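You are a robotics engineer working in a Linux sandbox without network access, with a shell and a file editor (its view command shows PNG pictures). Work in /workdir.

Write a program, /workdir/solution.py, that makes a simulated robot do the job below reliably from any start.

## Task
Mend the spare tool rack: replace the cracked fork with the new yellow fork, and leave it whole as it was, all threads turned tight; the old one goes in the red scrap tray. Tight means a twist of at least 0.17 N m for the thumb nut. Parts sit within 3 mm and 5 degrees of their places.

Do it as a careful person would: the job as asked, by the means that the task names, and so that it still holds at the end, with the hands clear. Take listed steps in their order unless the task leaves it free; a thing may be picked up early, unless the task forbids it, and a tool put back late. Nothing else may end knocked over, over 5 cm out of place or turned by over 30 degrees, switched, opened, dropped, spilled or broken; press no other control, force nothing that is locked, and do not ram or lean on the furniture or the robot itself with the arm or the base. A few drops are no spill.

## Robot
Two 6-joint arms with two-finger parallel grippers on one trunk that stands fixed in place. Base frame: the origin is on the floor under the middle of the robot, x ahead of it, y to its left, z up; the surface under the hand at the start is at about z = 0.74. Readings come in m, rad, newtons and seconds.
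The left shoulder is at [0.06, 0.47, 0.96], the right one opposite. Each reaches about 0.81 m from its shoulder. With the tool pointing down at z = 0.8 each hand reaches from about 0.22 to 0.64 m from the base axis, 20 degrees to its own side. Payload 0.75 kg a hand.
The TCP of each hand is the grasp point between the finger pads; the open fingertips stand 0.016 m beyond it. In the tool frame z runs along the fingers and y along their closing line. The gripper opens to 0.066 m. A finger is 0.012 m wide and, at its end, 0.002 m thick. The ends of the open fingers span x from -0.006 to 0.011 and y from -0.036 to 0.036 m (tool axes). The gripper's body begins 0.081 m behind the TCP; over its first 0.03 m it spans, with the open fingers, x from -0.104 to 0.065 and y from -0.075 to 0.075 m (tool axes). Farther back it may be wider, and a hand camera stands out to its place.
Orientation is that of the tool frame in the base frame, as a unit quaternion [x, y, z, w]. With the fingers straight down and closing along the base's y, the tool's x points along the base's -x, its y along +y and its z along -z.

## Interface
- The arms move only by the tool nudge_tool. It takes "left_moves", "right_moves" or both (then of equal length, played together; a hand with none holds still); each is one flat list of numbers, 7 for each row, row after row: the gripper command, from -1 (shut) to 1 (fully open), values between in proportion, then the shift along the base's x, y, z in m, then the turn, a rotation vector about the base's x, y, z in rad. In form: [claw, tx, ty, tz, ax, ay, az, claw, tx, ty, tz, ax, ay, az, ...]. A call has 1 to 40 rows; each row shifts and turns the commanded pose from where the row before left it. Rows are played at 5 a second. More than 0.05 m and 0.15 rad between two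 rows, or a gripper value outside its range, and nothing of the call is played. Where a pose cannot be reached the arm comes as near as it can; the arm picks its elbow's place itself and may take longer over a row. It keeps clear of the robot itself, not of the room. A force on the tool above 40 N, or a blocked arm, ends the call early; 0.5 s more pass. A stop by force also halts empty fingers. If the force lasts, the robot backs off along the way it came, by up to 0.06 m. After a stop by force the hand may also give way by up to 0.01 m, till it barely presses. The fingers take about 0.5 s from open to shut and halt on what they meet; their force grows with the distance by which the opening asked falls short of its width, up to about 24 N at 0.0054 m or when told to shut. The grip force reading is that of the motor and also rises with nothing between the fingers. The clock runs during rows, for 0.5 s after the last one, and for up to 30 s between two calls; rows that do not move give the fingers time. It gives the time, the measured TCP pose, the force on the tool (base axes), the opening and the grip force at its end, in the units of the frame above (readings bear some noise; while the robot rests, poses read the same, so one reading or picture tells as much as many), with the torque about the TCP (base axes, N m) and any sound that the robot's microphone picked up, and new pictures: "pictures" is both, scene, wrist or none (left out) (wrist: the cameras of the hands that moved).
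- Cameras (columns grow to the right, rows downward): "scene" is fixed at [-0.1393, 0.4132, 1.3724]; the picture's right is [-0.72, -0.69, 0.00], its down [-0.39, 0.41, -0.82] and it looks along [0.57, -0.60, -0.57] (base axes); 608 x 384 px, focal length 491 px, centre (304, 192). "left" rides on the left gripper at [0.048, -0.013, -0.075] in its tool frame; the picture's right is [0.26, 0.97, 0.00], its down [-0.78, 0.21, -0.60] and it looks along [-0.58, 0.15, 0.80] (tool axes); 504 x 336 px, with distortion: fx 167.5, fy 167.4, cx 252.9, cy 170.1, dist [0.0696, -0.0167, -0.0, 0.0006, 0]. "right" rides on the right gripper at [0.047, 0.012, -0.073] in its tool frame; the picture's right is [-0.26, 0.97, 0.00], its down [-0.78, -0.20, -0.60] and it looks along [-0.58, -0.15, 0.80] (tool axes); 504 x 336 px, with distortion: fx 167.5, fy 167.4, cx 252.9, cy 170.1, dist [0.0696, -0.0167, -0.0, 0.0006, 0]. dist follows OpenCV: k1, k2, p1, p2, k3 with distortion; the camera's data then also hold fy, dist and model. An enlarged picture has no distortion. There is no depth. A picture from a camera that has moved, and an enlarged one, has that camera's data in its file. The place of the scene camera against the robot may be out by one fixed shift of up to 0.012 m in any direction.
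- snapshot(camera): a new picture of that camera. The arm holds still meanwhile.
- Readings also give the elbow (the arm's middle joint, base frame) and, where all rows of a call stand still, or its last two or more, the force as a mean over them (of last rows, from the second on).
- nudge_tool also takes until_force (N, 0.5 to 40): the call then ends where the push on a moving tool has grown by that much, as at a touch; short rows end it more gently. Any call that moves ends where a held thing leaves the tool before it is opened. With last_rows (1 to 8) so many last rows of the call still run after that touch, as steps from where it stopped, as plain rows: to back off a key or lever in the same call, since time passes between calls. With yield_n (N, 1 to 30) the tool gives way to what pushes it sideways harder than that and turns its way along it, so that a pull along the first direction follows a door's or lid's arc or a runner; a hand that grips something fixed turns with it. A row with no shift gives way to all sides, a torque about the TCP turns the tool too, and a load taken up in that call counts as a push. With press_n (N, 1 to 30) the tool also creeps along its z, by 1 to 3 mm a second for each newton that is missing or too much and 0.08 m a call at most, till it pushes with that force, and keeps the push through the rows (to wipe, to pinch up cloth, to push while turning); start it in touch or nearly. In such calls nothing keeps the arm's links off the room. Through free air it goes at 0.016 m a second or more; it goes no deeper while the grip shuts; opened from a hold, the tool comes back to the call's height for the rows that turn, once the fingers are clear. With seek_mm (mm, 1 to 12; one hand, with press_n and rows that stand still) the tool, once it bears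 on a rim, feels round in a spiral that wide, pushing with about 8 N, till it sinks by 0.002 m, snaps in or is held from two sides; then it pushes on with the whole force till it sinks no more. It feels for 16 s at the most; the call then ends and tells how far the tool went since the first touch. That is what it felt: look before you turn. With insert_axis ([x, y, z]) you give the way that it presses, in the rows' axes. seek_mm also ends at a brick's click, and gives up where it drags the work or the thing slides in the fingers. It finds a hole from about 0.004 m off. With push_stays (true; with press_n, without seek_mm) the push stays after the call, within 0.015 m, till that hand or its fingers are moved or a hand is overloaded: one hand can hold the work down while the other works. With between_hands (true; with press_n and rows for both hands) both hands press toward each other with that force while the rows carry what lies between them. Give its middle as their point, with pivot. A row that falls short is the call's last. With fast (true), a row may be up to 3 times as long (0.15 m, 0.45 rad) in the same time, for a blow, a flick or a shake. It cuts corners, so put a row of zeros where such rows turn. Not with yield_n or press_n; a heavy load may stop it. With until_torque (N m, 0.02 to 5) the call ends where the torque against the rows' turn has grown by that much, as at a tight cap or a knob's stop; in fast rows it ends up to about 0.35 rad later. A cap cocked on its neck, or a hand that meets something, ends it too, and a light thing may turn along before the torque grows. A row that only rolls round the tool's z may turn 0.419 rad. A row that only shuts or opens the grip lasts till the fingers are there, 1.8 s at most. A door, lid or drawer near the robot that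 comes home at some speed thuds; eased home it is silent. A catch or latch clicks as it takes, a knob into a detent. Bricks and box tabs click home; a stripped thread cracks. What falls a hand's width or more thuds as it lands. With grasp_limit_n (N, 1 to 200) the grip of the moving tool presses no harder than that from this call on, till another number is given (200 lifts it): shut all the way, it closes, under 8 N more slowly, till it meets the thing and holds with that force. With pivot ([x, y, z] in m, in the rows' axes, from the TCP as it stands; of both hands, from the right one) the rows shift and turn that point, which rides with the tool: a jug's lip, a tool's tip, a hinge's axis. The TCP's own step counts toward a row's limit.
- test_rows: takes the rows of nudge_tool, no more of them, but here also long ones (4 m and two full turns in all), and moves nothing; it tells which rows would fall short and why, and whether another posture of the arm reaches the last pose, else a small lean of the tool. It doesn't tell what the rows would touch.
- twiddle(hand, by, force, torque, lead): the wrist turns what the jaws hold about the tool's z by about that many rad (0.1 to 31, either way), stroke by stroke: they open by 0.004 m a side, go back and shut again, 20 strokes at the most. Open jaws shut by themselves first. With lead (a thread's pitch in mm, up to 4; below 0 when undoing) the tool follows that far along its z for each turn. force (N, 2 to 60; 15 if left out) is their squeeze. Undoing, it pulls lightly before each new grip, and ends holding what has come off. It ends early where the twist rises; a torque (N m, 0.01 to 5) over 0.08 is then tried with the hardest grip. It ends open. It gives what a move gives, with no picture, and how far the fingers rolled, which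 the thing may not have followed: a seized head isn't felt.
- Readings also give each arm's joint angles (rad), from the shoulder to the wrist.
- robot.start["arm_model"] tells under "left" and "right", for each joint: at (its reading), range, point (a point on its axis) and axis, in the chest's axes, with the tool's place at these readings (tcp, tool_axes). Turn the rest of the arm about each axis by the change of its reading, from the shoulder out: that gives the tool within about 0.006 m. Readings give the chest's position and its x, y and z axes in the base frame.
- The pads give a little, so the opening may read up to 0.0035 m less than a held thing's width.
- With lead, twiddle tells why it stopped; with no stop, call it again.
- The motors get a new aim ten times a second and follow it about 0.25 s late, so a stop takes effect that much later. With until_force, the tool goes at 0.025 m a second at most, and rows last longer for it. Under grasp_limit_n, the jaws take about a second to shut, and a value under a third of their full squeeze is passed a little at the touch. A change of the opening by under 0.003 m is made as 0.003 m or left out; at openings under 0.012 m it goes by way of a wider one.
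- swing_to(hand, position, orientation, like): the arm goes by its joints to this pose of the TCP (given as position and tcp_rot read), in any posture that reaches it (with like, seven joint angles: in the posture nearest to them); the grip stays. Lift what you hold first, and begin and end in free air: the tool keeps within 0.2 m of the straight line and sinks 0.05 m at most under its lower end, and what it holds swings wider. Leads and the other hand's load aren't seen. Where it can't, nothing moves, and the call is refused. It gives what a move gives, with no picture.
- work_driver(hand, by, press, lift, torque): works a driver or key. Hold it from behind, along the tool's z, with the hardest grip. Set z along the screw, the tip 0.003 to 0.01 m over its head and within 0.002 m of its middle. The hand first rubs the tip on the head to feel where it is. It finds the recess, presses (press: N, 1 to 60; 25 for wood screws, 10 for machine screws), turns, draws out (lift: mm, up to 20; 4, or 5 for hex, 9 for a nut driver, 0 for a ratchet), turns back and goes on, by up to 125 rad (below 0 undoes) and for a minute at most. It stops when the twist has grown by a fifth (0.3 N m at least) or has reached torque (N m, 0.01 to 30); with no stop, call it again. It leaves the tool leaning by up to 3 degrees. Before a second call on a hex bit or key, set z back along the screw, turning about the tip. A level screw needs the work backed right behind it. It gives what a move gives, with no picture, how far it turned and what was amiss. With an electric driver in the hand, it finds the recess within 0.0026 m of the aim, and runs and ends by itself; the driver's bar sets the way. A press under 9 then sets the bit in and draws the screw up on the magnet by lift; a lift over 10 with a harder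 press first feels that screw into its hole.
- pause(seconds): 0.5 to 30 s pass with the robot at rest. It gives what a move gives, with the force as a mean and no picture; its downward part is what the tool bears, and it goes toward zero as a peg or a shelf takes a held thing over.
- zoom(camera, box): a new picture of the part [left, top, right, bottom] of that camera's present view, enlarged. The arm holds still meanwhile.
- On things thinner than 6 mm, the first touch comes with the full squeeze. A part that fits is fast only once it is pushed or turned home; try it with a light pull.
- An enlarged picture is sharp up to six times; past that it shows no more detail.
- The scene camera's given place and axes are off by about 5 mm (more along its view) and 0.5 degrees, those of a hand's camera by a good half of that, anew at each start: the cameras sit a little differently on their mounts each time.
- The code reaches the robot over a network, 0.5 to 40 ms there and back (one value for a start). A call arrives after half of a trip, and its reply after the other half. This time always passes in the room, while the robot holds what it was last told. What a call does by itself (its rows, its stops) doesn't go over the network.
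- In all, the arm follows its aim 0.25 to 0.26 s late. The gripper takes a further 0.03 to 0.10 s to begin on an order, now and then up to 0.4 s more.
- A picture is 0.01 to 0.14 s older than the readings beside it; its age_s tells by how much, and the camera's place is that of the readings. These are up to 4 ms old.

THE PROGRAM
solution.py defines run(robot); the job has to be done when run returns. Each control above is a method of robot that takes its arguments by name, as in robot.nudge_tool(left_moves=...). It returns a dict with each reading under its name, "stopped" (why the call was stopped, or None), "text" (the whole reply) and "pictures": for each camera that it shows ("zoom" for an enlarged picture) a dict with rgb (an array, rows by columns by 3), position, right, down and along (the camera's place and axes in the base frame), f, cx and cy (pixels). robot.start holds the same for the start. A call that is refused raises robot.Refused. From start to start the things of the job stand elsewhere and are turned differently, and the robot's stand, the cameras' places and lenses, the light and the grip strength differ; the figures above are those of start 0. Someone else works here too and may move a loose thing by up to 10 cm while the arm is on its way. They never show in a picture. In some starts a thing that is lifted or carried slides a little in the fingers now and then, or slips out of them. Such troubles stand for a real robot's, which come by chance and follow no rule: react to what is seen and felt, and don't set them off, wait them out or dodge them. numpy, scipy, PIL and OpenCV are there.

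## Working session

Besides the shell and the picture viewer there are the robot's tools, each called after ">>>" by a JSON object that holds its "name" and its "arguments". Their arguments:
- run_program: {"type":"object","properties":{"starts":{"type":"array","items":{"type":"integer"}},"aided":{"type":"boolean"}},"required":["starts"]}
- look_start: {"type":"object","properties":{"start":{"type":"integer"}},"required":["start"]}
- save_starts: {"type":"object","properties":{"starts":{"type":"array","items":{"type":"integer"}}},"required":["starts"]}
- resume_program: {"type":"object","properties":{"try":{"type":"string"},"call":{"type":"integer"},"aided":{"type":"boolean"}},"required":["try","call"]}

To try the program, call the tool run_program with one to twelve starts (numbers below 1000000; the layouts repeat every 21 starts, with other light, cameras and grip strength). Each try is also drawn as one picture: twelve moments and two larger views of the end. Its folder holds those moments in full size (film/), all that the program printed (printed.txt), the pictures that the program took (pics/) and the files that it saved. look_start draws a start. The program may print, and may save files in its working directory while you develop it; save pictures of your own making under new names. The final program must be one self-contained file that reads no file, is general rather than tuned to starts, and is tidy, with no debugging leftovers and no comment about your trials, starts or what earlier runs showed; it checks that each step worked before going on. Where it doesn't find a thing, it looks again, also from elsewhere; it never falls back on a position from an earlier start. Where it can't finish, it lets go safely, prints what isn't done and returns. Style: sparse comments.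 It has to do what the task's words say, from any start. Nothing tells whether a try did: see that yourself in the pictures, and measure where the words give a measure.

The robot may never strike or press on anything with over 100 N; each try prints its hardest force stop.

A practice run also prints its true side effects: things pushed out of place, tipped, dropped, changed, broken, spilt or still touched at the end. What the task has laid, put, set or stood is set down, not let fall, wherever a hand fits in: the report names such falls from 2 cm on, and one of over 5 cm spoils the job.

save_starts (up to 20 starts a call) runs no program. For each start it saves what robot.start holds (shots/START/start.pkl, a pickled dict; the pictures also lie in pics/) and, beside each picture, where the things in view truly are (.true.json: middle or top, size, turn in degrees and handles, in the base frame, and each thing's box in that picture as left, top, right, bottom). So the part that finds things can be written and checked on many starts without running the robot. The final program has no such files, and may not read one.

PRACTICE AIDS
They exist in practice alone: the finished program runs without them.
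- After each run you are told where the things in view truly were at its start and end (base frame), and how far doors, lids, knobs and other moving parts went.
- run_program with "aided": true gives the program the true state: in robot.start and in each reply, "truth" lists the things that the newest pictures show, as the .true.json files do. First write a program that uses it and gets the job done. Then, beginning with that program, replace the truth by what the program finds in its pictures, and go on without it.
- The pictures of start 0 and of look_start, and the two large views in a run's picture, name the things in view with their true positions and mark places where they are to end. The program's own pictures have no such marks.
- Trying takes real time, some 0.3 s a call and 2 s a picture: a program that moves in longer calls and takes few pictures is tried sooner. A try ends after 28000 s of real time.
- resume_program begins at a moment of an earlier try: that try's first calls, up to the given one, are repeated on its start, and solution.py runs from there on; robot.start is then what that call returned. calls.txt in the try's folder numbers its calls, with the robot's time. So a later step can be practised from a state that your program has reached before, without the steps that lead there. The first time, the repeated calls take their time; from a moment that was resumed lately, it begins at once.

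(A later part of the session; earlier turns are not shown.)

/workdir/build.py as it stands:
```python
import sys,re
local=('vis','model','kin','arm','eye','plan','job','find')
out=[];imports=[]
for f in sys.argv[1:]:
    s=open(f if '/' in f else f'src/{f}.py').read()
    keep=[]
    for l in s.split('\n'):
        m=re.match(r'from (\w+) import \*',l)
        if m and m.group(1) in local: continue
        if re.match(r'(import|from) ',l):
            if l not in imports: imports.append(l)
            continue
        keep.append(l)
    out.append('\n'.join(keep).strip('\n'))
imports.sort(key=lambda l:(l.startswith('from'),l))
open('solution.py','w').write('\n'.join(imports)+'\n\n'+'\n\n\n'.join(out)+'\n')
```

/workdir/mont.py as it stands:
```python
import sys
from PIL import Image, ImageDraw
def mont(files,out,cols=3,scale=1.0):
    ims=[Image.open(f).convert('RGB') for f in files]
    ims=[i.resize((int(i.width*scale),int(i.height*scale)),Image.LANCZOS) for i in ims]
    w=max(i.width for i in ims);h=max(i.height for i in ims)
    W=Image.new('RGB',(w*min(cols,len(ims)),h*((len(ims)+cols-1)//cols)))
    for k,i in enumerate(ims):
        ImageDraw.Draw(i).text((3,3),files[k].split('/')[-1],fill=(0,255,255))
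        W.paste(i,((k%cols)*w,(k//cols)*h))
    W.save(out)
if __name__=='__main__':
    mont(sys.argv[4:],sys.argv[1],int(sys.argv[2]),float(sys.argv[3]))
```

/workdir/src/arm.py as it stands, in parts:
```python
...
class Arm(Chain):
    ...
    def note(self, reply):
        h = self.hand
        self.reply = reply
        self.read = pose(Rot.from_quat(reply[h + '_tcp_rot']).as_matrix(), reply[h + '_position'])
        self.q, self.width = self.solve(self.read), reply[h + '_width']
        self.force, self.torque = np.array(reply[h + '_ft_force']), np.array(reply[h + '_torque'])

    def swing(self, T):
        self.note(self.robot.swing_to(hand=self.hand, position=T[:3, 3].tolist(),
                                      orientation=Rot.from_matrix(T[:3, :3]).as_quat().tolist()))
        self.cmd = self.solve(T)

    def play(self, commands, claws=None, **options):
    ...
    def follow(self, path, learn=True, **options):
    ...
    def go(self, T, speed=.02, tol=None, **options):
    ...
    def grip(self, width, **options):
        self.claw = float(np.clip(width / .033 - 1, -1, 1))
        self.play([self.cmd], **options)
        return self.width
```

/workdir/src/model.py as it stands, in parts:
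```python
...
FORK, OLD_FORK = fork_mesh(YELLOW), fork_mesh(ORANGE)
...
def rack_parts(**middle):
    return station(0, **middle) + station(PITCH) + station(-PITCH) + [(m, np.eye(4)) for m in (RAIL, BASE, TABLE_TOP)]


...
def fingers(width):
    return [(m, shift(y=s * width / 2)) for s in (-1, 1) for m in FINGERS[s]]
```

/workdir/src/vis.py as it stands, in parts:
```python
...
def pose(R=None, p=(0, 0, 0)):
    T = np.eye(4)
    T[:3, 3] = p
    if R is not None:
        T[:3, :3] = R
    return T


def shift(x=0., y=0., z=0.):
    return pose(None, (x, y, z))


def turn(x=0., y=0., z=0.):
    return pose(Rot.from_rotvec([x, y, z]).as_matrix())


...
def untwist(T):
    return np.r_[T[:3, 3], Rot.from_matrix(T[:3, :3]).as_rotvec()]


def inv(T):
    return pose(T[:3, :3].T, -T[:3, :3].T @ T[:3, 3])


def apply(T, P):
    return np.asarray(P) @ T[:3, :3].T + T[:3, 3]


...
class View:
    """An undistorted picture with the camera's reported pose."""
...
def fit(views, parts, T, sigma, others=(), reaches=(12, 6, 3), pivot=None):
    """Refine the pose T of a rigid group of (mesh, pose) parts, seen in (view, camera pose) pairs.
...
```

```bash
cd /workdir; cat src/vis.py src/model.py
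```

```text
import cv2
import numpy as np
from scipy.ndimage import map_coordinates
from scipy.spatial import ConvexHull
from scipy.spatial.transform import Rotation as Rot

MM = 0.001
UNKNOWN, YELLOW, ORANGE, BRASS, DARK, WHITE, STEEL, TABLE, FINGER, RED = range(10)
# Look of each material: yellowness, log brightness, and how far that brightness can be trusted.
LOOKS = np.array([[.2, 0, 0], [1.05, .5, .7], [.95, .2, .6], [1., -.1, .5], [.05, -.9, 1], [0, .5, .8],
                  [.2, -.1, .4], [.35, 0, .8], [.05, -1.4, 1], [.6, -.1, .5]])


def pose(R=None, p=(0, 0, 0)):
    T = np.eye(4)
    T[:3, 3] = p
    if R is not None:
        T[:3, :3] = R
    return T


def shift(x=0., y=0., z=0.):
    return pose(None, (x, y, z))


def turn(x=0., y=0., z=0.):
    return pose(Rot.from_rotvec([x, y, z]).as_matrix())


def twist(v):
    return pose(Rot.from_rotvec(v[3:]).as_matrix(), v[:3])


def untwist(T):
    return np.r_[T[:3, 3], Rot.from_matrix(T[:3, :3]).as_rotvec()]


def inv(T):
    return pose(T[:3, :3].T, -T[:3, :3].T @ T[:3, 3])


def apply(T, P):
    return np.asarray(P) @ T[:3, :3].T + T[:3, 3]


class Mesh:
    """Closed surface of flat faces, wound anticlockwise as seen from outside; given in mm."""

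    def __init__(self, verts, faces, look, trust=1.):
        self.verts, self.faces, self.look, self.trust = np.array(verts, float) * MM, faces, look, trust
        self.centres = np.array([self.verts[f].mean(0) for f in faces])
        n = np.array([np.cross(self.verts[f], self.verts[np.roll(f, -1)]).sum(0) for f in faces])
        self.normals = n / np.linalg.norm(n, axis=1)[:, None]
        owner = {(a, b): k for k, f in enumerate(faces) for a, b in zip(f, np.roll(f, -1))}
        self.edges = np.array([(a, b, k, owner[b, a]) for (a, b), k in owner.items() if (b, a) in owner])


def loft(rings, look, trust=1.):
    n, m = len(rings[0]), len(rings)
    faces = [list(range(n))[::-1], list(range(n * (m - 1), n * m))]
    faces += [[j * n + i, j * n + (i + 1) % n, (j + 1) * n + (i + 1) % n, (j + 1) * n + i]
              for j in range(m - 1) for i in range(n)]
    return Mesh(np.concatenate(rings), faces, look, trust)


def prism(outline, z0, z1, look, trust=1.):
    return loft([[(x, y, z) for x, y in outline] for z in (z0, z1)], look, trust)


def box(x0, x1, y0, y1, z0, z1, look, trust=1.):
    return prism([(x0, y0), (x1, y0), (x1, y1), (x0, y1)], z0, z1, look, trust)


def lathe(profile, look, trust=1., n=20, at=(0, 0)):
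    a = np.arange(n) * 2 * np.pi / n
    return loft([np.c_[at[0] + r * np.cos(a), at[1] + r * np.sin(a), np.full(n, z)] for r, z in profile], look, trust)


def hull(points, look, trust=1.):
    P = np.array(points, float)
    H = ConvexHull(P)
    faces = [list(f if np.cross(P[f[1]] - P[f[0]], P[f[2]] - P[f[0]]) @ e[:3] > 0 else f[::-1])
             for f, e in zip(H.simplices, H.equations)]
    return Mesh(P, faces, look, trust)


class View:
    """An undistorted picture with the camera's reported pose."""

    def __init__(self, pic):
        self.rgb, self.f = np.asarray(pic['rgb']), pic['f']
        self.c = np.array([pic['cx'], pic['cy']]) - .5
        if pic.get('dist') is not None:
            K = np.array([[self.f, 0, self.c[0]], [0, pic.get('fy', self.f), self.c[1]], [0, 0, 1]])
            new = np.array([[self.f, 0, self.c[0]], [0, self.f, self.c[1]], [0, 0, 1]])
            self.rgb = cv2.undistort(self.rgb, K, np.array(pic['dist'], float), None, new)
        axes = np.array([pic['right'], pic['down'], pic['along']], float).T
        self.T = pose(Rot.from_matrix(axes).as_matrix(), pic['position'])
        self.h, self.w = self.rgb.shape[:2]
        im = cv2.GaussianBlur(self.rgb.astype(np.float32), (0, 0), .8)
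        light = im.mean(2) + 14
        self.yellow = ((im[..., 0] + im[..., 1]) / 2 - im[..., 2]) / light
        self.bright = np.log(light)

    def project(self, P):
        return self.f * P[..., :2] / np.maximum(P[..., 2:], 1e-3) + self.c

    def inside(self, uv, margin=2):
        return (uv > margin).all(-1) & (uv < (self.w - 1 - margin, self.h - 1 - margin)).all(-1)


def render(view, items):
    """Index and inverse depth of the nearest of the (mesh, pose in the camera) items at each pixel."""
    index = np.full((view.h, view.w), -1, np.int16)
    near = np.zeros((view.h, view.w), np.float32)
    xs, ys = (np.arange(view.w) - view.c[0]) / view.f, (np.arange(view.h) - view.c[1]) / view.f
    for k, (mesh, T) in enumerate(items):
        P = apply(T, mesh.verts)
        uv = view.project(P)
        if P[:, 2].max() < .01 or (uv.max(0) < 0).any() or (uv.min(0) > (view.w, view.h)).any():
            continue
        N = mesh.normals @ T[:3, :3].T
        d = (N * apply(T, mesh.centres)).sum(1)
        for j in np.flatnonzero(d < -1e-6):
            Q = P[mesh.faces[j]]
            if Q[:, 2].min() < .008:
                Q = clip_near(Q, .008)
                if len(Q) < 3:
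                    continue
            q = view.project(Q)
            x0, y0 = np.maximum(np.floor(q.min(0)).astype(int), 0)
            x1, y1 = np.minimum(np.ceil(q.max(0)).astype(int) + 1, (view.w, view.h))
            if x1 <= x0 or y1 <= y0:
                continue
            mask = np.zeros((y1 - y0, x1 - x0), np.uint8)
            cv2.fillPoly(mask, [np.round((q - (x0, y0)) * 16).astype(np.int32)], 1, shift=4)
            w = (N[j, 0] * xs[None, x0:x1] + N[j, 1] * ys[y0:y1, None] + N[j, 2]) / d[j]
            w = np.clip(w, 1 / Q[:, 2].max(), 1 / Q[:, 2].min())
            win = (mask > 0) & (w > near[y0:y1, x0:x1])
            near[y0:y1, x0:x1][win] = w[win]
            index[y0:y1, x0:x1][win] = k
    return index, near


def clip_near(Q, z):
    out = []
    for a, b in zip(Q, np.roll(Q, -1, 0)):
        if a[2] >= z:
            out.append(a)
        if (a[2] >= z) != (b[2] >= z):
            out.append(a + (b - a) * (z - a[2]) / (b[2] - a[2]))
    return np.array(out)


def outline(view, items, count, spacing=4.):
    """Visible outline points of the first count items: place, tangent, expected contrast, trust, item."""
    index, near = render(view, items)
    looks = np.array([m.look for m, _ in items] + [UNKNOWN])
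    hidden = cv2.dilate((looks[index] == FINGER).astype(np.uint8), np.ones((9, 9), np.uint8)) > 0
    rows = []
    for k, (mesh, T) in enumerate(items[:count]):
        if mesh.trust <= 0 or not (index == k).any():
            continue
        P = apply(T, mesh.verts)
        front = ((mesh.normals @ T[:3, :3].T) * apply(T, mesh.centres)).sum(1) < 0
        e = mesh.edges[front[mesh.edges[:, 2]] & ~front[mesh.edges[:, 3]]]
        e = e[np.minimum(P[e[:, 0], 2], P[e[:, 1], 2]) > .008]
        A, B = P[e[:, 0]], P[e[:, 1]]
        length = np.minimum(np.linalg.norm(view.project(A) - view.project(B), axis=1), 2000)
        n = np.diff(np.r_[0, np.round(np.cumsum(length) / spacing)]).astype(int)
        if not n.sum():
            continue
        i = np.repeat(np.arange(len(e)), n)
        t = np.concatenate([(np.arange(m) + .5) / m for m in n if m])[:, None]
        X = 1 / ((1 - t) / A[i, 2:] + t / B[i, 2:]) * ((1 - t) * A[i] / A[i, 2:] + t * B[i] / B[i, 2:])
        D = (B - A)[i] / np.linalg.norm((B - A)[i], axis=1)[:, None]
        uv, normal = image_line(view, X, D)
        ok = view.inside(uv, 5)
        X, D, uv, normal = X[ok], D[ok], uv[ok], normal[ok]
        at = lambda image, s: image[tuple(np.round(uv + s * normal).astype(int).T[::-1])]
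        ok = (at(index, -1.5) == k) & (at(index, 2.2) != k) & (at(near, 2.2) < 1 / (X[:, 2] * (1 - 5 / view.f)))
        ok &= looks[at(index, 2.2)] != mesh.look
        ok &= at(near, -1.5) < 1 / (X[:, 2] * (1 - 20 / view.f))
        if mesh.look != FINGER:
            ok &= ~at(hidden, 0)
        outer = LOOKS[looks[at(index, 2.2)]]
        contrast = LOOKS[mesh.look, :2] - outer[:, :2]
        contrast[:, 1] *= .7 * np.minimum(LOOKS[mesh.look, 2], outer[:, 2])
        if mesh.look in (FINGER, DARK):
            contrast[outer[:, 2] == 0] = (0, -.6)
        ok &= np.linalg.norm(contrast, axis=1) > .25
        rows.append(np.c_[X, D, contrast, np.full(len(X), mesh.trust), np.full(len(X), k)][ok])
    return np.concatenate(rows) if rows else np.zeros((0, 10))


def image_line(view, X, D):
    uv = view.project(X)
    t = view.project(X + 1e-4 * D) - uv
    t /= np.linalg.norm(t, axis=1)[:, None] + 1e-12
    return uv, np.c_[-t[:, 1], t[:, 0]]


def edge_scores(view, uv, normal, contrast, reach):
    s = np.arange(-reach - 1, reach + 2.)
    along = np.c_[normal[:, 1], -normal[:, 0]]
    pts = uv[:, None, None] + s[None, :, None, None] * normal[:, None, None] \
        + np.array([-1.5, 0, 1.5])[None, None, :, None] * along[:, None, None]
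    grid = [pts[..., 1], pts[..., 0]]
    unit = contrast / np.linalg.norm(contrast, axis=1)[:, None]
    line = sum(w * unit[:, i:i + 1] * map_coordinates(im, grid, order=1, mode='nearest').mean(2)
               for i, (w, im) in enumerate(((1, view.yellow), (.7, view.bright))))
    return s[1:-1], line[:, :-2] - line[:, 2:]


def find_edges(view, uv, normal, contrast, reach):
    s, score = edge_scores(view, uv, normal, contrast, reach)
    peak = (score[:, 1:-1] >= score[:, :-2]) & (score[:, 1:-1] >= score[:, 2:])
    j = 1 + np.argmax(peak * np.minimum(score[:, 1:-1], .35) * np.exp(-.5 * (s[1:-1] / (.8 * reach)) ** 2), 1)
    a, b, c = (score[np.arange(len(j)), j + o] for o in (-1, 0, 1))
    ok = (b >= a) & (b >= c) & (b > .06)
    return s[j] + np.clip(.5 * (a - c) / np.minimum(a - 2 * b + c, -1e-6), -.5, .5), ok * np.clip(b / .2, 0, 1)


def fit(views, parts, T, sigma, others=(), reaches=(12, 6, 3), pivot=None):
    """Refine the pose T of a rigid group of (mesh, pose) parts, seen in (view, camera pose) pairs.

    sigma is the prior's spread about the pivot, in the group's axes. Returns the pose, the share of the
    outline that lies on an edge, and the spread that is left."""
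    pivot = np.eye(4) if pivot is None else pivot
    prior, G = T @ pivot, T @ pivot
    W = np.diag(1 / np.array(sigma, float) ** 2)
    H, share = W, 0.
    for reach in reaches:
        seen = []
        for view, C in views:
            items = [(m, inv(C) @ G @ inv(pivot) @ L) for m, L in parts] + [(m, inv(C) @ L) for m, L in others]
            o = outline(view, items, len(parts))
            back = inv(G) @ C
            if len(o):
                seen.append((view, C, apply(back, o[:, :3]), o[:, 3:6] @ back[:3, :3].T, o[:, 6:8], o[:, 8]))
        if not seen:
            break
        for _ in range(2):
            found = []
            for view, C, X, D, contrast, trust in seen:
                A = inv(C) @ G
                uv, normal = image_line(view, apply(A, X), D @ A[:3, :3].T)
                s, w = find_edges(view, uv, normal, contrast, reach)
                found.append((uv + s[:, None] * normal, normal, w * trust))
            for width in (1., .6, .4, .4):
                H, g, hits, total = W.copy(), -W @ untwist(inv(prior) @ G), 0., 0.
                for (view, C, X, _, _, trust), (target, normal, w) in zip(seen, found):
                    A = inv(C) @ G
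                    P = apply(A, X)
                    r = ((target - view.project(P)) * normal).sum(1)
                    dP = view.f / P[:, 2:] * np.c_[normal, -(normal * P[:, :2]).sum(1) / P[:, 2]] @ A[:3, :3]
                    J = np.c_[dP, np.cross(X, dP)]
                    weight = w / (1 + (r / (width * reach * .5)) ** 2) ** 2 / 2.5 ** 2
                    H += J.T @ (J * weight[:, None])
                    g += J.T @ (weight * r)
                    hits, total = hits + (trust * (w > 0) * (abs(r) < 1.5)).sum(), total + trust.sum()
                G = G @ twist(np.linalg.solve(H, g))
                share = hits / total
    return G @ inv(pivot), share, np.sqrt(np.diag(np.linalg.inv(H)))
from vis import *

# Rack frame: origin between the studs of the middle fork on the rail's top, x to the back, z up.
PITCH, STUD_Y, SEAT_X, RAIL_HEIGHT = .1085, .022, -.057, .105
FORK_H, STRIP_H, NUT_H = .009, .008, .014


def fork_mesh(look):
    arc = [(-57 + 19 * np.cos(a), 19 * np.sin(a)) for a in np.linspace(np.pi / 2, .39, 6)]
    half = [(25, 32), (-62, 31.9), (-80, 31.4), (-98, 30.3), (-99.7, 28.5), (-99.7, 24), (-98, 22.3),
            (-74.5, 16.1), (-62, 18.9)] + arc + [(-28, 6.1)]
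    return prism(half + [(x, -y) for x, y in half[::-1]], 0, 9, look)


FORK, OLD_FORK = fork_mesh(YELLOW), fork_mesh(ORANGE)
STRIP = box(-9, 9, -31, 31, 0, 8, DARK, .7)
NUT = lathe([(7, 0), (7, 3), (10.8, 3.01), (10.8, 14)], BRASS, .7)
STUD = lathe([(2.8, 0), (2.8, 24), (1, 28)], STEEL, 0, 10)
RAIL = box(-25, 25, -152.5, 152.5, -99, 0, WHITE, .5)
BASE = box(-32, 32, -179, 179, -105, -99, DARK, .3)
HOLDER = [lathe([(15.8, 12), (8.9, 60)], STEEL, .3),
          lathe([(23, 9), (23, 12)], STEEL, .3),
          lathe([(18, -2), (18, 9)], STEEL, 0),
          lathe([(23, -5), (23, -2)], STEEL, 0),
          lathe([(12, -15), (12, -5)], STEEL, 0),
          lathe([(8, 60), (8, 66), (4.5, 66.01), (4.5, 75), (6, 76), (6, 80), (4, 83)], DARK, .5, 12),
          lathe([(17, -42), (17, -20)], DARK, .3),
          lathe([(5, -75), (5, -42)], BRASS, 0, 8)]
TABLE_TOP = box(-190, 60, -500, 380, -115, -105, TABLE, 0)


def station(y, fork=FORK, strip=True, nuts=(-1, 1), holder=True):
    parts = [(STUD, shift(0, y + s * STUD_Y)) for s in (-1, 1) if s not in nuts]
    parts += [(NUT, shift(0, y + s * STUD_Y, FORK_H + STRIP_H)) for s in nuts]
    parts += [(fork, shift(0, y))] if fork else []
    parts += [(STRIP, shift(0, y, FORK_H))] if strip else []
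    return parts + ([(m, shift(SEAT_X, y)) for m in HOLDER] if holder else [])


def rack_parts(**middle):
    return station(0, **middle) + station(PITCH) + station(-PITCH) + [(m, np.eye(4)) for m in (RAIL, BASE, TABLE_TOP)]


def finger_meshes(s):
    flip = lambda ring: [(x, s * y, z) for x, y, z in ring[::s]]
    tip = loft([flip([(-13.1, 3, -14), (13.4, 3, -14), (13.4, 15.9, -14), (-6, 14, -14)]),
                flip([(-2.1, 0, 15.9), (7.7, 0, 16), (7.7, 1.95, 16), (-2.1, 1.95, 15.9)])], FINGER)
    neck = [(-12.5, 3.3, -13), (13, 3.3, -13), (13, 15, -13), (-25, 6, -50), (17, 6, -38), (17, 27, -38), (-20, 25, -50)]
    root = [(-22, 6, -50), (-22, 26, -50)] + [(x, y, z) for x, z in ((18, -35), (28, -42), (28, -52), (20, -82), (-16, -82))
                                              for y in (4, 27)]
    return [tip] + [hull(flip(part), FINGER, 0) for part in (neck, root)]


FINGERS = {s: finger_meshes(s) for s in (-1, 1)}


def fingers(width):
    return [(m, shift(y=s * width / 2)) for s in (-1, 1) for m in FINGERS[s]]
```

```bash
cd /workdir; cat src/arm.py src/dbg.py; cat solution.py | tail -80
```

```text
import numpy as np
from scipy.spatial.transform import Rotation as Rot
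from vis import *

UPPER, FOREARM, HAND = np.array([.06, 0, .3]), .3, .1997
LIMITS = np.array([[-3.0, 3.0], [-1.75, 1.17], [.42, 3.05], [-2.9, 2.9], [-1.75, 2.12], [-3.0, 3.0]])
WRIST_TO_TOOL = turn(y=np.pi / 2)


class Trouble(Exception):
    pass


def between(A, B, t):
    v = Rot.from_matrix(B[:3, :3] @ A[:3, :3].T).as_rotvec()
    return pose(Rot.from_rotvec(t * v).as_matrix() @ A[:3, :3], A[:3, 3] + t * (B[:3, 3] - A[:3, 3]))


def gap(A, B):
    d = untwist(inv(A) @ B)
    return np.linalg.norm(d[:3]), np.linalg.norm(d[3:])


class Chain:
    def __init__(self, hand):
        self.hand, self.sign = hand, -1 if hand == 'left' else 1
        self.shoulder = np.array([.06, -.47 * self.sign, .96])

    def frames(self, q):
        s = self.sign
        steps = [pose(None, self.shoulder) @ turn(z=s * q[0]), turn(y=q[1]), shift(*UPPER) @ turn(y=q[2] - np.pi / 2),
                 shift(FOREARM) @ turn(x=s * q[3]), turn(y=q[4]), turn(x=s * q[5]) @ shift(HAND) @ WRIST_TO_TOOL]
        out = [steps[0]]
        for step in steps[1:]:
            out.append(out[-1] @ step)
        return out

    def fk(self, q):
        return self.frames(q)[-1]

    def solve(self, T):
        v = T[:3, 3] - HAND * T[:3, 2] - self.shoulder
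        upper, offset = np.linalg.norm(UPPER), np.arctan2(UPPER[0], UPPER[2])
        bend = np.arccos(np.clip((v @ v - upper ** 2 - FOREARM ** 2) / (2 * upper * FOREARM), -1, 1))
        rise = np.arctan2(v[2], np.hypot(*v[:2])) \
            + np.arctan2(FOREARM * np.sin(bend), upper + FOREARM * np.cos(bend))
        waist, lean, elbow = np.arctan2(v[1], v[0]), np.pi / 2 - rise - offset, bend + offset
        A = (inv(turn(z=waist) @ turn(y=lean + elbow - np.pi / 2)) @ T @ inv(WRIST_TO_TOOL))[:3, :3]
        return np.array([self.sign * waist, lean, elbow, self.sign * np.arctan2(A[1, 0], -A[2, 0]),
                         np.arccos(np.clip(A[0, 0], -1, 1)), self.sign * np.arctan2(A[0, 1], A[0, 2])])

    def ik(self, T):
        q = self.solve(T)
        return q if (q > LIMITS[:, 0]).all() and (q < LIMITS[:, 1]).all() and q[4] > .2 else None


class Arm(Chain):
    """Moves one arm to poses as it reads them, making up for the lag that friction gives each joint."""

    def __init__(self, robot, hand):
        super().__init__(hand)
        self.robot, self.claw = robot, 1.
        self.lag = MM * np.array([[-2.5, 6, -2, 1, -5, -5], [2, 46, 8, 10, 7, 5]])
        self.note(robot.start)
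        self.cmd = self.q.copy()
        self.log = []

    def note(self, reply):
        h = self.hand
        self.reply = reply
        self.read = pose(Rot.from_quat(reply[h + '_tcp_rot']).as_matrix(), reply[h + '_position'])
        self.q, self.width = self.solve(self.read), reply[h + '_width']
        self.force, self.torque = np.array(reply[h + '_ft_force']), np.array(reply[h + '_torque'])

    def swing(self, T):
        self.note(self.robot.swing_to(hand=self.hand, position=T[:3, 3].tolist(),
                                      orientation=Rot.from_matrix(T[:3, :3]).as_quat().tolist()))
        self.cmd = self.solve(T)

    def play(self, commands, claws=None, **options):
        rows, last = [], self.fk(self.cmd)
        for k, q in enumerate(commands):
            T = self.fk(q)
            d, a = T[:3, 3] - last[:3, 3], Rot.from_matrix(T[:3, :3] @ last[:3, :3].T).as_rotvec()
            n = int(max(np.linalg.norm(d) / .048, np.linalg.norm(a) / .145)) + 1
            self.claw = self.claw if claws is None else claws[k]
            rows += [([self.claw, *(d / n), *(a / n)], q)] * n
            last = T
        for k in range(0, len(rows), 40):
            flat = [float(x) for row, _ in rows[k:k + 40] for x in row]
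            self.note(self.robot.nudge_tool(**{self.hand + '_moves': flat}, pictures='none', **options))
            self.cmd = rows[k:k + 40][-1][1].copy()
            if self.reply['stopped']:
                self.cmd = self.q.copy()
                return False
        return True

    def commands(self, path):
        """Joint commands for a joint path, and the way each joint last went."""
        out, q, lag, way = [], self.q, self.q - self.cmd, np.zeros(6)
        for aim in path:
            moving = abs(aim - q) > .0004
            way = np.where(moving, np.sign(aim - q), way)
            lag = np.where(moving, np.where(aim > q, self.lag[0], self.lag[1]), lag)
            q = np.where(moving, aim, q)
            out.append(q - lag)
        return out, way

    def follow(self, path, learn=True, **options):
        before = self.q
        commands, way = self.commands(path)
        done = self.play(commands + commands[-1:], **options)
        self.log.append((before, path[-1], self.cmd, way, self.q))
        if done and learn:
            for j in np.flatnonzero(way):
                k = int(way[j] < 0)
                self.lag[k, j] += .6 * np.clip(self.q[j] - self.cmd[j] - self.lag[k, j], -.015, .015)
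        return done

    def line(self, T, speed=.02, start=None):
        start = self.read if start is None else start
        d, a = gap(start, T)
        n = int(max(d / speed, a / (5 * speed))) + 1
        path = [self.ik(between(start, T, (k + 1) / n)) for k in range(n)]
        if any(q is None for q in path):
            raise Trouble('a pose is out of reach')
        return path

    def go(self, T, speed=.02, tol=None, **options):
        done = self.follow(self.line(T, speed), **options)
        for _ in range(4 if tol and done else 0):
            d, a = gap(self.read, T)
            if d < tol and a < 10 * tol:
                break
            done = self.follow(self.line(T), **options)
        return done

    def grip(self, width, **options):
        self.claw = float(np.clip(width / .033 - 1, -1, 1))
        self.play([self.cmd], **options)
        return self.width
import json
from model import *
def load(f):
    f=f.replace('.png','')
    c=json.load(open(f+'.json')); c['rgb']=cv2.imread(f+'.png')[...,::-1].copy(); return View(c)
def overlay(view,C,items,scale=2,alltrust=True):
    its=[(m,inv(C)@L) for m,L in items]
    tr=[m.trust for m,_ in its]
    if alltrust:
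        for m,_ in its: m.trust=1
    lk=LOOKS.copy()
    o=outline(view,its,len(its),2.5)
    index,_=render(view,its)
    for (m,_),t in zip(its,tr): m.trust=t
    im=cv2.resize(view.rgb[...,::-1],None,fx=scale,fy=scale,interpolation=cv2.INTER_CUBIC).copy()
    for (m,T) in its:
        pass
    e=np.argwhere((index[:-1,:-1]!=index[1:,:-1])|(index[:-1,:-1]!=index[:-1,1:]))[::3]
    for v,u in e: im[min(int((v+1)*scale),im.shape[0]-1),min(int((u+1)*scale),im.shape[1]-1)]=(255,0,255)
    for u,v in (view.project(o[:,:3])+.5)*scale: cv2.circle(im,(int(u),int(v)),1 if scale>1.5 else 0,(255,255,0),-1)
    return im
def grid(ims,cols,out='pics/a.png'):
    h=max(i.shape[0] for i in ims);w=max(i.shape[1] for i in ims)
    W=np.zeros((h*((len(ims)+cols-1)//cols),w*min(cols,len(ims)),3),np.uint8)
    for k,i in enumerate(ims): W[k//cols*h:k//cols*h+i.shape[0],k%cols*w:k%cols*w+i.shape[1]]=i
    cv2.imwrite(out,W)
                return False
        return True

    def commands(self, path):
        """Joint commands for a joint path, and the way each joint last went."""
        out, q, lag, way = [], self.q, self.q - self.cmd, np.zeros(6)
        for aim in path:
            moving = abs(aim - q) > .0004
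            way = np.where(moving, np.sign(aim - q), way)
            lag = np.where(moving, np.where(aim > q, self.lag[0], self.lag[1]), lag)
            q = np.where(moving, aim, q)
            out.append(q - lag)
        return out, way

    def follow(self, path, learn=True, **options):
        before = self.q
        commands, way = self.commands(path)
        done = self.play(commands + commands[-1:], **options)
        self.log.append((before, path[-1], self.cmd, way, self.q))
        if done and learn:
            for j in np.flatnonzero(way):
                k = int(way[j] < 0)
                self.lag[k, j] += .6 * np.clip(self.q[j] - self.cmd[j] - self.lag[k, j], -.015, .015)
        return done

    def line(self, T, speed=.02, start=None):
        start = self.read if start is None else start
        d, a = gap(start, T)
        n = int(max(d / speed, a / (5 * speed))) + 1
        path = [self.ik(between(start, T, (k + 1) / n)) for k in range(n)]
        if any(q is None for q in path):
            raise Trouble('a pose is out of reach')
        return path

    def go(self, T, speed=.02, tol=None, **options):
        done = self.follow(self.line(T, speed), **options)
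        for _ in range(4 if tol and done else 0):
            d, a = gap(self.read, T)
            if d < tol and a < 10 * tol:
                break
            done = self.follow(self.line(T), **options)
        return done

    def grip(self, width, **options):
        self.claw = float(np.clip(width / .033 - 1, -1, 1))
        self.play([self.cmd], **options)
        return self.width


def tool(p,az,tilt):
    return pose(None,p)@turn(z=np.radians(az))@turn(y=-np.radians(tilt))@turn(y=np.pi)
def run(robot):
    f=[t for t in robot.start['truth'] if t['name']=='cracked fork'][0]
    rack=pose(None,f['centre'])@turn(z=np.radians(f['yaw']-90))@shift(.018,0,-.004)
    arms={h:Arm(robot,h) for h in ('left','right')}
    data=[]
    home={h:tool((.3,-.3*a.sign,1.05),0,0) for h,a in arms.items()}
    for h,a in arms.items(): a.swing(home[h])
    h='left';a=arms[h]
    def shot(tag,box=(90,30,414,246)):
        pic=robot.zoom(camera=h,box=list(box))['pictures']['zoom']
        data.append(dict(h=h,tag=tag,read=a.read,q=a.q,cmd=a.cmd,pic=pic,w=a.width))
    a.go(rack@tool((-.14,0,.13),0,30))
    T=rack@tool((-.15,0,.08),0,35); a.go(T); q0=a.ik(T)
    for j in range(6):
        for s in (1,-1):
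            q=q0.copy(); q[j]+=s*(.04 if j<3 else .12)
            a.follow([q]); a.follow([(q+q0)/2,q0]); shot((j,s))
    c0=a.cmd.copy()
    out=[]
    for extra in (0,3):
      for j in (0,1,2,4):
        for i in range(6):
            c=c0.copy(); c[j]+=.06 if j==1 else .03
            a.play([c]); a.play([c0]*(1+extra)); out.append((extra,j,a.q-c0,a.read[:3,3]-T[:3,3]))
    for i in range(8):
        a.play([c0]); out.append((9,9,a.q-c0,a.read[:3,3]-T[:3,3]))
    for i in range(30):
        c0=c0+np.array([.001,0,0,0,0,0]); a.play([c0]); out.append((8,8,a.q-c0,a.read[:3,3]-T[:3,3]))
    pickle.dump((rack,data,out),open('log.pkl','wb'))
```

View /workdir/start0/pics/000_scene.png

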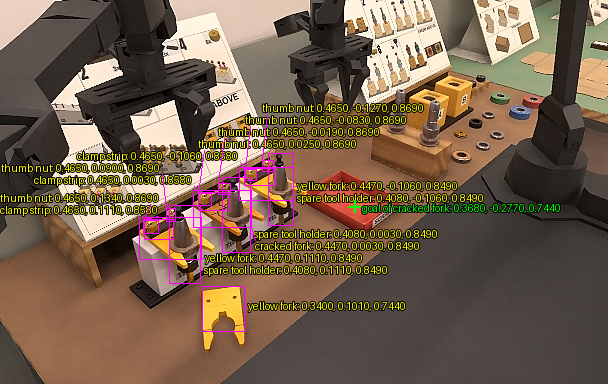

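```bash
cd /workdir; ls runs runs/008*/ runs/008*/pics | head -60; cat truths.txt | head -40; cat shots/0/pics/*scene*.true.json | head -c 3000
```

```text
runs:
002_start20
003_start0
004_start10
004_start14
005_start0
006_start0
007_start0
007_start7
008_start7

runs/008_start7/:
calls.txt
film
film.png
log.pkl
pics
printed.txt
solution.py

runs/008_start7/pics:
000_left.json
000_left.png
000_right.json
000_right.png
000_scene.json
000_scene.png
008_zoom.json
008_zoom.png
012_zoom.json
012_zoom.png
015_zoom.json
015_zoom.png
018_zoom.json
018_zoom.png
022_zoom.json
022_zoom.png
025_zoom.json
025_zoom.png
028_zoom.json
028_zoom.png
032_zoom.json
032_zoom.png
035_zoom.json
035_zoom.png
038_zoom.json
038_zoom.png
042_zoom.json
042_zoom.png
045_zoom.json
045_zoom.png
START 0
    clamp strip [0.465, -0.106, 0.858] [0.062, 0.018, 0.008] -90.0 0 [0.854, 0.862] {}
    clamp strip [0.465, 0.003, 0.858] [0.062, 0.018, 0.008] -90.0 0 [0.854, 0.862] {}
    clamp strip [0.465, 0.111, 0.858] [0.062, 0.018, 0.008] -90.0 0 [0.854, 0.862] {}
    cracked fork [0.447, 0.003, 0.849] [0.064, 0.086, 0.009] 90.0 0 [0.845, 0.854] {}
    spare tool holder [0.408, -0.106, 0.849] [0.047, 0.042, 0.158] -90.0 180 [0.77, 0.928] {}
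    spare tool holder [0.408, 0.003, 0.849] [0.047, 0.042, 0.158] -90.0 180 [0.77, 0.928] {}
    spare tool holder [0.408, 0.111, 0.849] [0.047, 0.042, 0.158] -90.0 180 [0.77, 0.928] {}
    thumb nut [0.465, -0.127, 0.869] [0.022, 0.022, 0.014] -90.0 0 [0.862, 0.876] {}
    thumb nut [0.465, -0.083, 0.869] [0.022, 0.022, 0.014] -90.0 0 [0.862, 0.876] {}
    thumb nut [0.465, -0.019, 0.869] [0.022, 0.022, 0.014] -90.0 0 [0.862, 0.876] {}
    thumb nut [0.465, 0.025, 0.869] [0.022, 0.022, 0.014] -90.0 0 [0.862, 0.876] {}
    thumb nut [0.465, 0.09, 0.869] [0.022, 0.022, 0.014] -90.0 0 [0.862, 0.876] {}
    thumb nut [0.465, 0.134, 0.869] [0.022, 0.022, 0.014] -90.0 0 [0.862, 0.876] {}
    yellow fork [0.34, 0.101, 0.744] [0.064, 0.086, 0.009] 54.0 0 [0.74, 0.749] {}
    yellow fork [0.447, -0.106, 0.849] [0.064, 0.086, 0.009] 90.0 0 [0.845, 0.854] {}
    yellow fork [0.447, 0.111, 0.849] [0.064, 0.086, 0.009] 90.0 0 [0.845, 0.854] {}
START 1
    clamp strip [0.465, -0.006, 0.858] [0.062, 0.018, 0.008] -90.0 0 [0.854, 0.862] {}
    clamp strip [0.465, 0.103, 0.858] [0.062, 0.018, 0.008] -90.0 0 [0.854, 0.862] {}
    clamp strip [0.465, 0.211, 0.858] [0.062, 0.018, 0.008] -90.0 0 [0.854, 0.862] {}
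    cracked fork [0.447, 0.103, 0.849] [0.064, 0.086, 0.009] 90.0 0 [0.845, 0.854] {}
    spare tool holder [0.408, -0.006, 0.849] [0.047, 0.042, 0.158] -90.0 180 [0.77, 0.928] {}
    spare tool holder [0.408, 0.103, 0.849] [0.047, 0.042, 0.158] -90.0 180 [0.77, 0.928] {}
    spare tool holder [0.408, 0.211, 0.849] [0.047, 0.042, 0.158] -90.0 180 [0.77, 0.928] {}
    thumb nut [0.465, -0.027, 0.869] [0.022, 0.022, 0.014] -90.0 0 [0.862, 0.876] {}
    thumb nut [0.465, 0.017, 0.869] [0.022, 0.022, 0.014] -90.0 0 [0.862, 0.876] {}
    thumb nut [0.465, 0.081, 0.869] [0.022, 0.022, 0.014] -90.0 0 [0.862, 0.876] {}
    thumb nut [0.465, 0.125, 0.869] [0.022, 0.022, 0.014] -90.0 0 [0.862, 0.876] {}
    thumb nut [0.465, 0.19, 0.869] [0.022, 0.022, 0.014] -90.0 0 [0.862, 0.876] {}
    thumb nut [0.465, 0.234, 0.869] [0.022, 0.022, 0.014] -90.0 0 [0.862, 0.876] {}
    yellow fork [0.368, 0.323, 0.744] [0.064, 0.086, 0.009] -36.0 0 [0.74, 0.749] {}
    yellow fork [0.447, -0.006, 0.849] [0.064, 0.086, 0.009] 90.0 0 [0.845, 0.854] {}
    yellow fork [0.447, 0.211, 0.849] [0.064, 0.086, 0.009] 90.0 0 [0.845, 0.854] {}
START 2
    clamp strip [0.465, -0.006, 0.858] [0.062, 0.018, 0.008] -90.0 0 [0.854, 0.862] {}
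    clamp strip [0.465, 0.103, 0.858] [0.062, 0.018, 0.008] -90.0 0 [0.854, 0.862] {}
    clamp strip [0.465, 0.211, 0.858] [0.062, 0.018, 0.008] -90.0 0 [0.854, 0.862] {}
    cracked fork [0.447, 0.103, 0.849] [0.064, 0.086, 0.009] 90.0 0 [0.845, 0.854] {}
    spare tool holder [0.408, -0.006, 0.849] [0.047, 0.042, 0.158] -90.0 180 [0.77, 0.928] {}
{"time_s": 0.0, "things": [{"name": "yellow fork", "centre": [0.447, 0.111, 0.849], "size": [0.064, 0.086, 0.009], "yaw": 90.0, "tilt": 0, "foot_top_z": [0.845, 0.854], "box": [139, 217, 201, 259]}, {"name": "clamp strip", "centre": [0.465, 0.111, 0.858], "size": [0.062, 0.018, 0.008], "yaw": -90.0, "tilt": 0, "foot_top_z": [0.854, 0.862], "box": [144, 219, 173, 239]}, {"name": "spare tool holder", "centre": [0.408, 0.111, 0.849], "size": [0.047, 0.042, 0.158], "yaw": -90.0, "tilt": 180, "foot_top_z": [0.77, 0.928], "box": [169, 205, 200, 283]}, {"name": "yellow fork", "centre": [0.34, 0.101, 0.744], "size": [0.064, 0.086, 0.009], "yaw": 54.0, "tilt": 0, "foot_top_z": [0.74, 0.749], "box": [202, 286, 244, 331]}, {"name": "clamp strip", "centre": [0.465, 0.003, 0.858], "size": [0.062, 0.018, 0.008], "yaw": -90.0, "tilt": 0, "foot_top_z": [0.854, 0.862], "box": [198, 192, 228, 210]}, {"name": "spare tool holder", "centre": [0.408, 0.003, 0.849], "size": [0.047, 0.042, 0.158], "yaw": -90.0, "tilt": 180, "foot_top_z": [0.77, 0.928], "box": [222, 177, 250, 252]}, {"name": "yellow fork", "centre": [0.447, -0.106, 0.849], "size": [0.064, 0.086, 0.009], "yaw": 90.0, "tilt": 0, "foot_top_z": [0.845, 0.854], "box": [239, 167, 293, 200]}, {"name": "clamp strip", "centre": [0.465, -0.106, 0.858], "size": [0.062, 0.018, 0.008], "yaw": -90.0, "tilt": 0, "foot_top_z": [0.854, 0.862], "box": [244, 168, 274, 185]}, {"name": "spare tool holder",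 "centre": [0.408, -0.106, 0.849], "size": [0.047, 0.042, 0.158], "yaw": -90.0, "tilt": 180, "foot_top_z": [0.77, 0.928], "box": [268, 153, 293, 225]}, {"name": "thumb nut", "centre": [0.465, 0.134, 0.869], "size": [0.022, 0.022, 0.014], "yaw": -90.0, "tilt": 0, "foot_top_z": [0.862, 0.876], "box": [143, 220, 158, 233]}, {"name": "thumb nut", "centre": [0.465, 0.09, 0.869], "size": [0.022, 0.022, 0.014], "yaw": -90.0, "tilt": 0, "foot_top_z": [0.862, 0.876], "box": [166, 208, 175, 221]}, {"name": "thumb nut", "centre": [0.465, 0.025, 0.869], "size": [0.022, 0.022, 0.014], "yaw": -90.0, "tilt": 0, "foot_top_z": [0.862, 0.876], "box": [198, 193, 211, 205]}, {"name": "thumb nut", "centre": [0.465, -0.019, 0.869], "size": [0.022, 0.022, 0.014], "yaw": -90.0, "tilt": 0, "foot_top_z": [0.862, 0.876], "box": [218, 183, 230, 194]}, {"name": "thumb nut", "centre": [0.465, -0.083, 0.869], "size": [0.022, 0.022, 0.014], "yaw": -90.0, "tilt": 0, "foot_top_z": [0.862, 0.876], "box": [245, 169, 256, 180]}, {"name": "thumb nut", "centre": [0.465, -0.127, 0.869], "size": [0.022, 0.022, 0.014], "yaw": -90.0, "tilt": 0, "foot_top_z": [0.862, 0.876], "box": [262, 160, 273, 171]}, {"name": "cracked fork", "centre": [0.447, 0.003, 0.849], "size": [0.064, 0.086, 0.009], "yaw": 90.0, "tilt": 0, "foot_top_z": [0.845, 0.854], "box": [193, 190, 251, 227]}]}
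```

```bash
cd /workdir; ls runs/003_start0/pics runs/005_start0/pics runs/006_start0/pics | grep png | tr '\n' ' '; ls pics; python3 mont.py pics/a.png 3 1.0 runs/008_start7/pics/008_zoom.png $(ls runs/005_start0/pics/*zoom.png | head -5)
```

```text
000_left.png 000_right.png 000_scene.png 001_zoom.png 002_zoom.png 003_zoom.png 010_left.png 010_scene.png 011_zoom.png 012_zoom.png 013_zoom.png 052_left.png 052_scene.png 053_zoom.png 000_left.png 000_right.png 000_scene.png 000_left.png 000_right.png 000_scene.png a.png
m0.png
m1.png
s0.pngls: cannot access 'runs/005_start0/pics/*zoom.png': No such file or directory
```

View /workdir/pics/a.png

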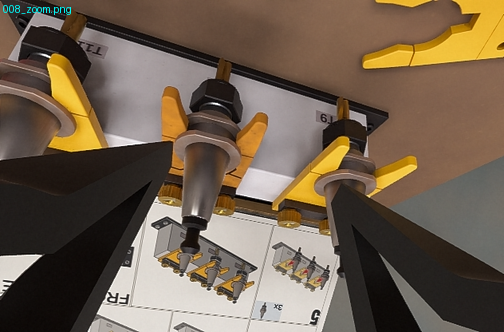

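```bash
cd /workdir; python3 mont.py pics/a.png 3 1.0 runs/003_start0/pics/00[123]_zoom.png runs/003_start0/pics/01[123]_zoom.png runs/003_start0/pics/053_zoom.png runs/003_start0/pics/052_left.png runs/003_start0/pics/010_left.png
```

```text
(no output)
```

View /workdir/pics/a.png

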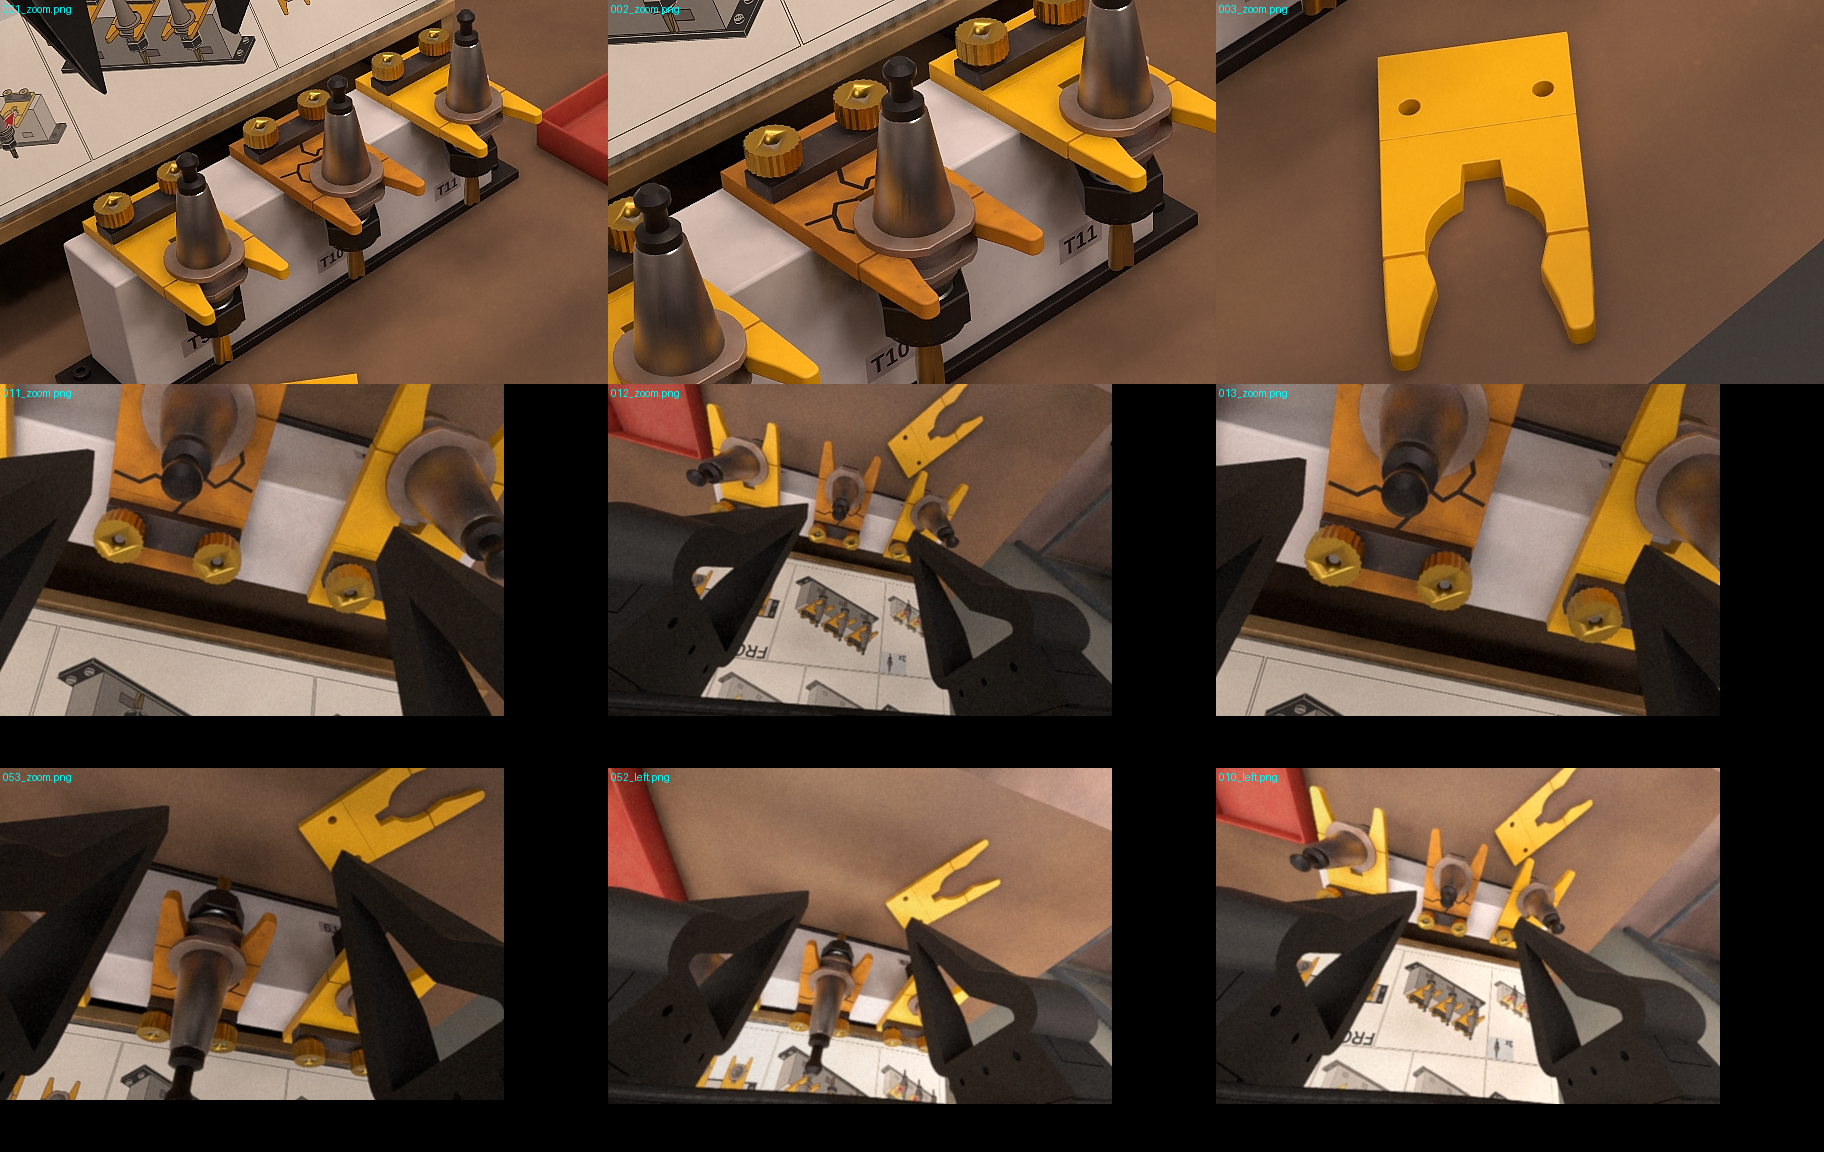

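```bash
cd /workdir; cat > src/eye.py <<'EOF'
from arm import *
from model import *

WIDE, TIPS = (60, 10, 444, 266), (170, 90, 340, 203)


def tool(p, azimuth, tilt):
    """Tool pose with its tip's middle at p, leaning by tilt toward -x turned by azimuth (degrees)."""
    return pose(None, p) @ turn(z=np.radians(azimuth)) @ turn(y=np.pi - np.radians(tilt)) @ shift(-.003, 0, -.016)


class Hand(Arm):
    """An arm that knows from its camera where it truly is."""

    def __init__(self, robot, hand):
        super().__init__(robot, hand)
        self.mount, self.error = np.eye(4), np.eye(4)

    @property
    def true(self):
        return self.read @ self.error

    def look(self, box=WIDE):
        view = View(self.robot.zoom(camera=self.hand, box=list(box))['pictures']['zoom'])
        view.local = self.mount @ inv(self.read) @ view.T
        return view

    def calibrate(self):
        view = self.look(TIPS)
        K, share, _ = fit([(view, view.local)], fingers(self.width), np.eye(4), [.004] * 3 + [.003] * 3,
                          reaches=(24, 12, 6, 3, 3), pivot=view.local)
        self.mount = inv(K) @ self.mount
        return share

    def locate(self, parts, frame, rough=False, box=WIDE, held=()):
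        view, T = self.look(box), self.true
        others = [(m, T @ L) for m, L in fingers(self.width) + list(held)]
        sigma, reaches = ([.008] * 3 + [.06] * 3, (30, 20, 12, 6, 3)) if rough else ([.003] * 3 + [.02] * 3, (12, 6, 3))
        G, share, sd = fit([(view, T @ view.local)], parts, frame, sigma, others, reaches, inv(frame) @ T)
        self.error = inv(self.read) @ frame @ inv(G) @ T
        self.view = view
        return share, sd

    def move(self, T, **options):
        return self.go(T @ inv(self.error), **options)
EOF
python3 - <<'EOF'
import re
s=open('/workdir/src/arm.py').read()
s=s.replace("""    def follow(self, path, learn=True, **options):
        before = self.q
        commands, way = self.commands(path)
        done = self.play(commands + commands[-1:], **options)""","""    def follow(self, path, learn=False, rest=3, **options):
        before = self.q
        commands, way = self.commands(path)
        done = self.play(commands + commands[-1:] * rest, **options)""")
open('/workdir/src/arm.py','w').write(s)
EOF
cat > /tmp/main.py <<'EOF'
import pickle
np.set_printoptions(precision=1, suppress=True, linewidth=150)
def fmt(T):
    v=untwist(T); return '%s %s'%(v[:3]*1000, np.degrees(v[3:]))
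def run(robot):
    f=[t for t in robot.start['truth'] if t['name']=='cracked fork'][0]
    rack=pose(None,f['centre'])@turn(z=np.radians(f['yaw']-90))@shift(.018,0,-.004)
    H={h:Hand(robot,h) for h in ('left','right')}
    for h,a in H.items(): a.swing(tool((.3,-.3*a.sign,1.03),0,0)); print(h,a.calibrate(),fmt(a.mount))
    a=H['left']
    parts=rack_parts(fork=OLD_FORK)
    def truth(tag):
        r=robot.snapshot(camera='left')
        for t in r.get('truth',[]):
            c=apply(inv(rack),t['centre'])*1000
            if t['name']=='thumb nut' and abs(c[1]-22)<15: print(tag,c,t['yaw'],t['tilt'])
    for z,rough in ((.10,True),(.07,True),(.045,False),(.04,False)):
        T=rack@tool((0,.022,z),0,0)
        a.move(T); s,sd=a.locate(parts,rack,rough); print(z,round(s,2),sd*1000,fmt(a.error),'off',fmt(inv(T)@a.true))
    a.grip(.032)
    T=rack@tool((0,.022,.021),0,0)
    a.move(T,tol=.001); print('off',fmt(inv(T)@a.true)); truth('before')
    s,sd=a.locate(parts,rack); print(s,'off',fmt(inv(T)@a.true))
    for i in range(10):
        r=robot.twiddle(hand='left',by=-3.14,lead=-1.0,torque=.4)
        a.note(r); print(r['text'][:1500] if i==0 else [l for l in r['text'].split('\n') if not l.startswith(('left_','right_','chest','truth'))]); print(fmt(inv(T)@a.true),a.width)
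        truth(i)
        if a.width<.026: break
    print({k:v for k,v in r.items() if k not in('text','truth','pictures') and not k.startswith(('right','chest'))})
EOF
python3 build.py vis model arm eye /tmp/main.py
```

```text
(no output)
```

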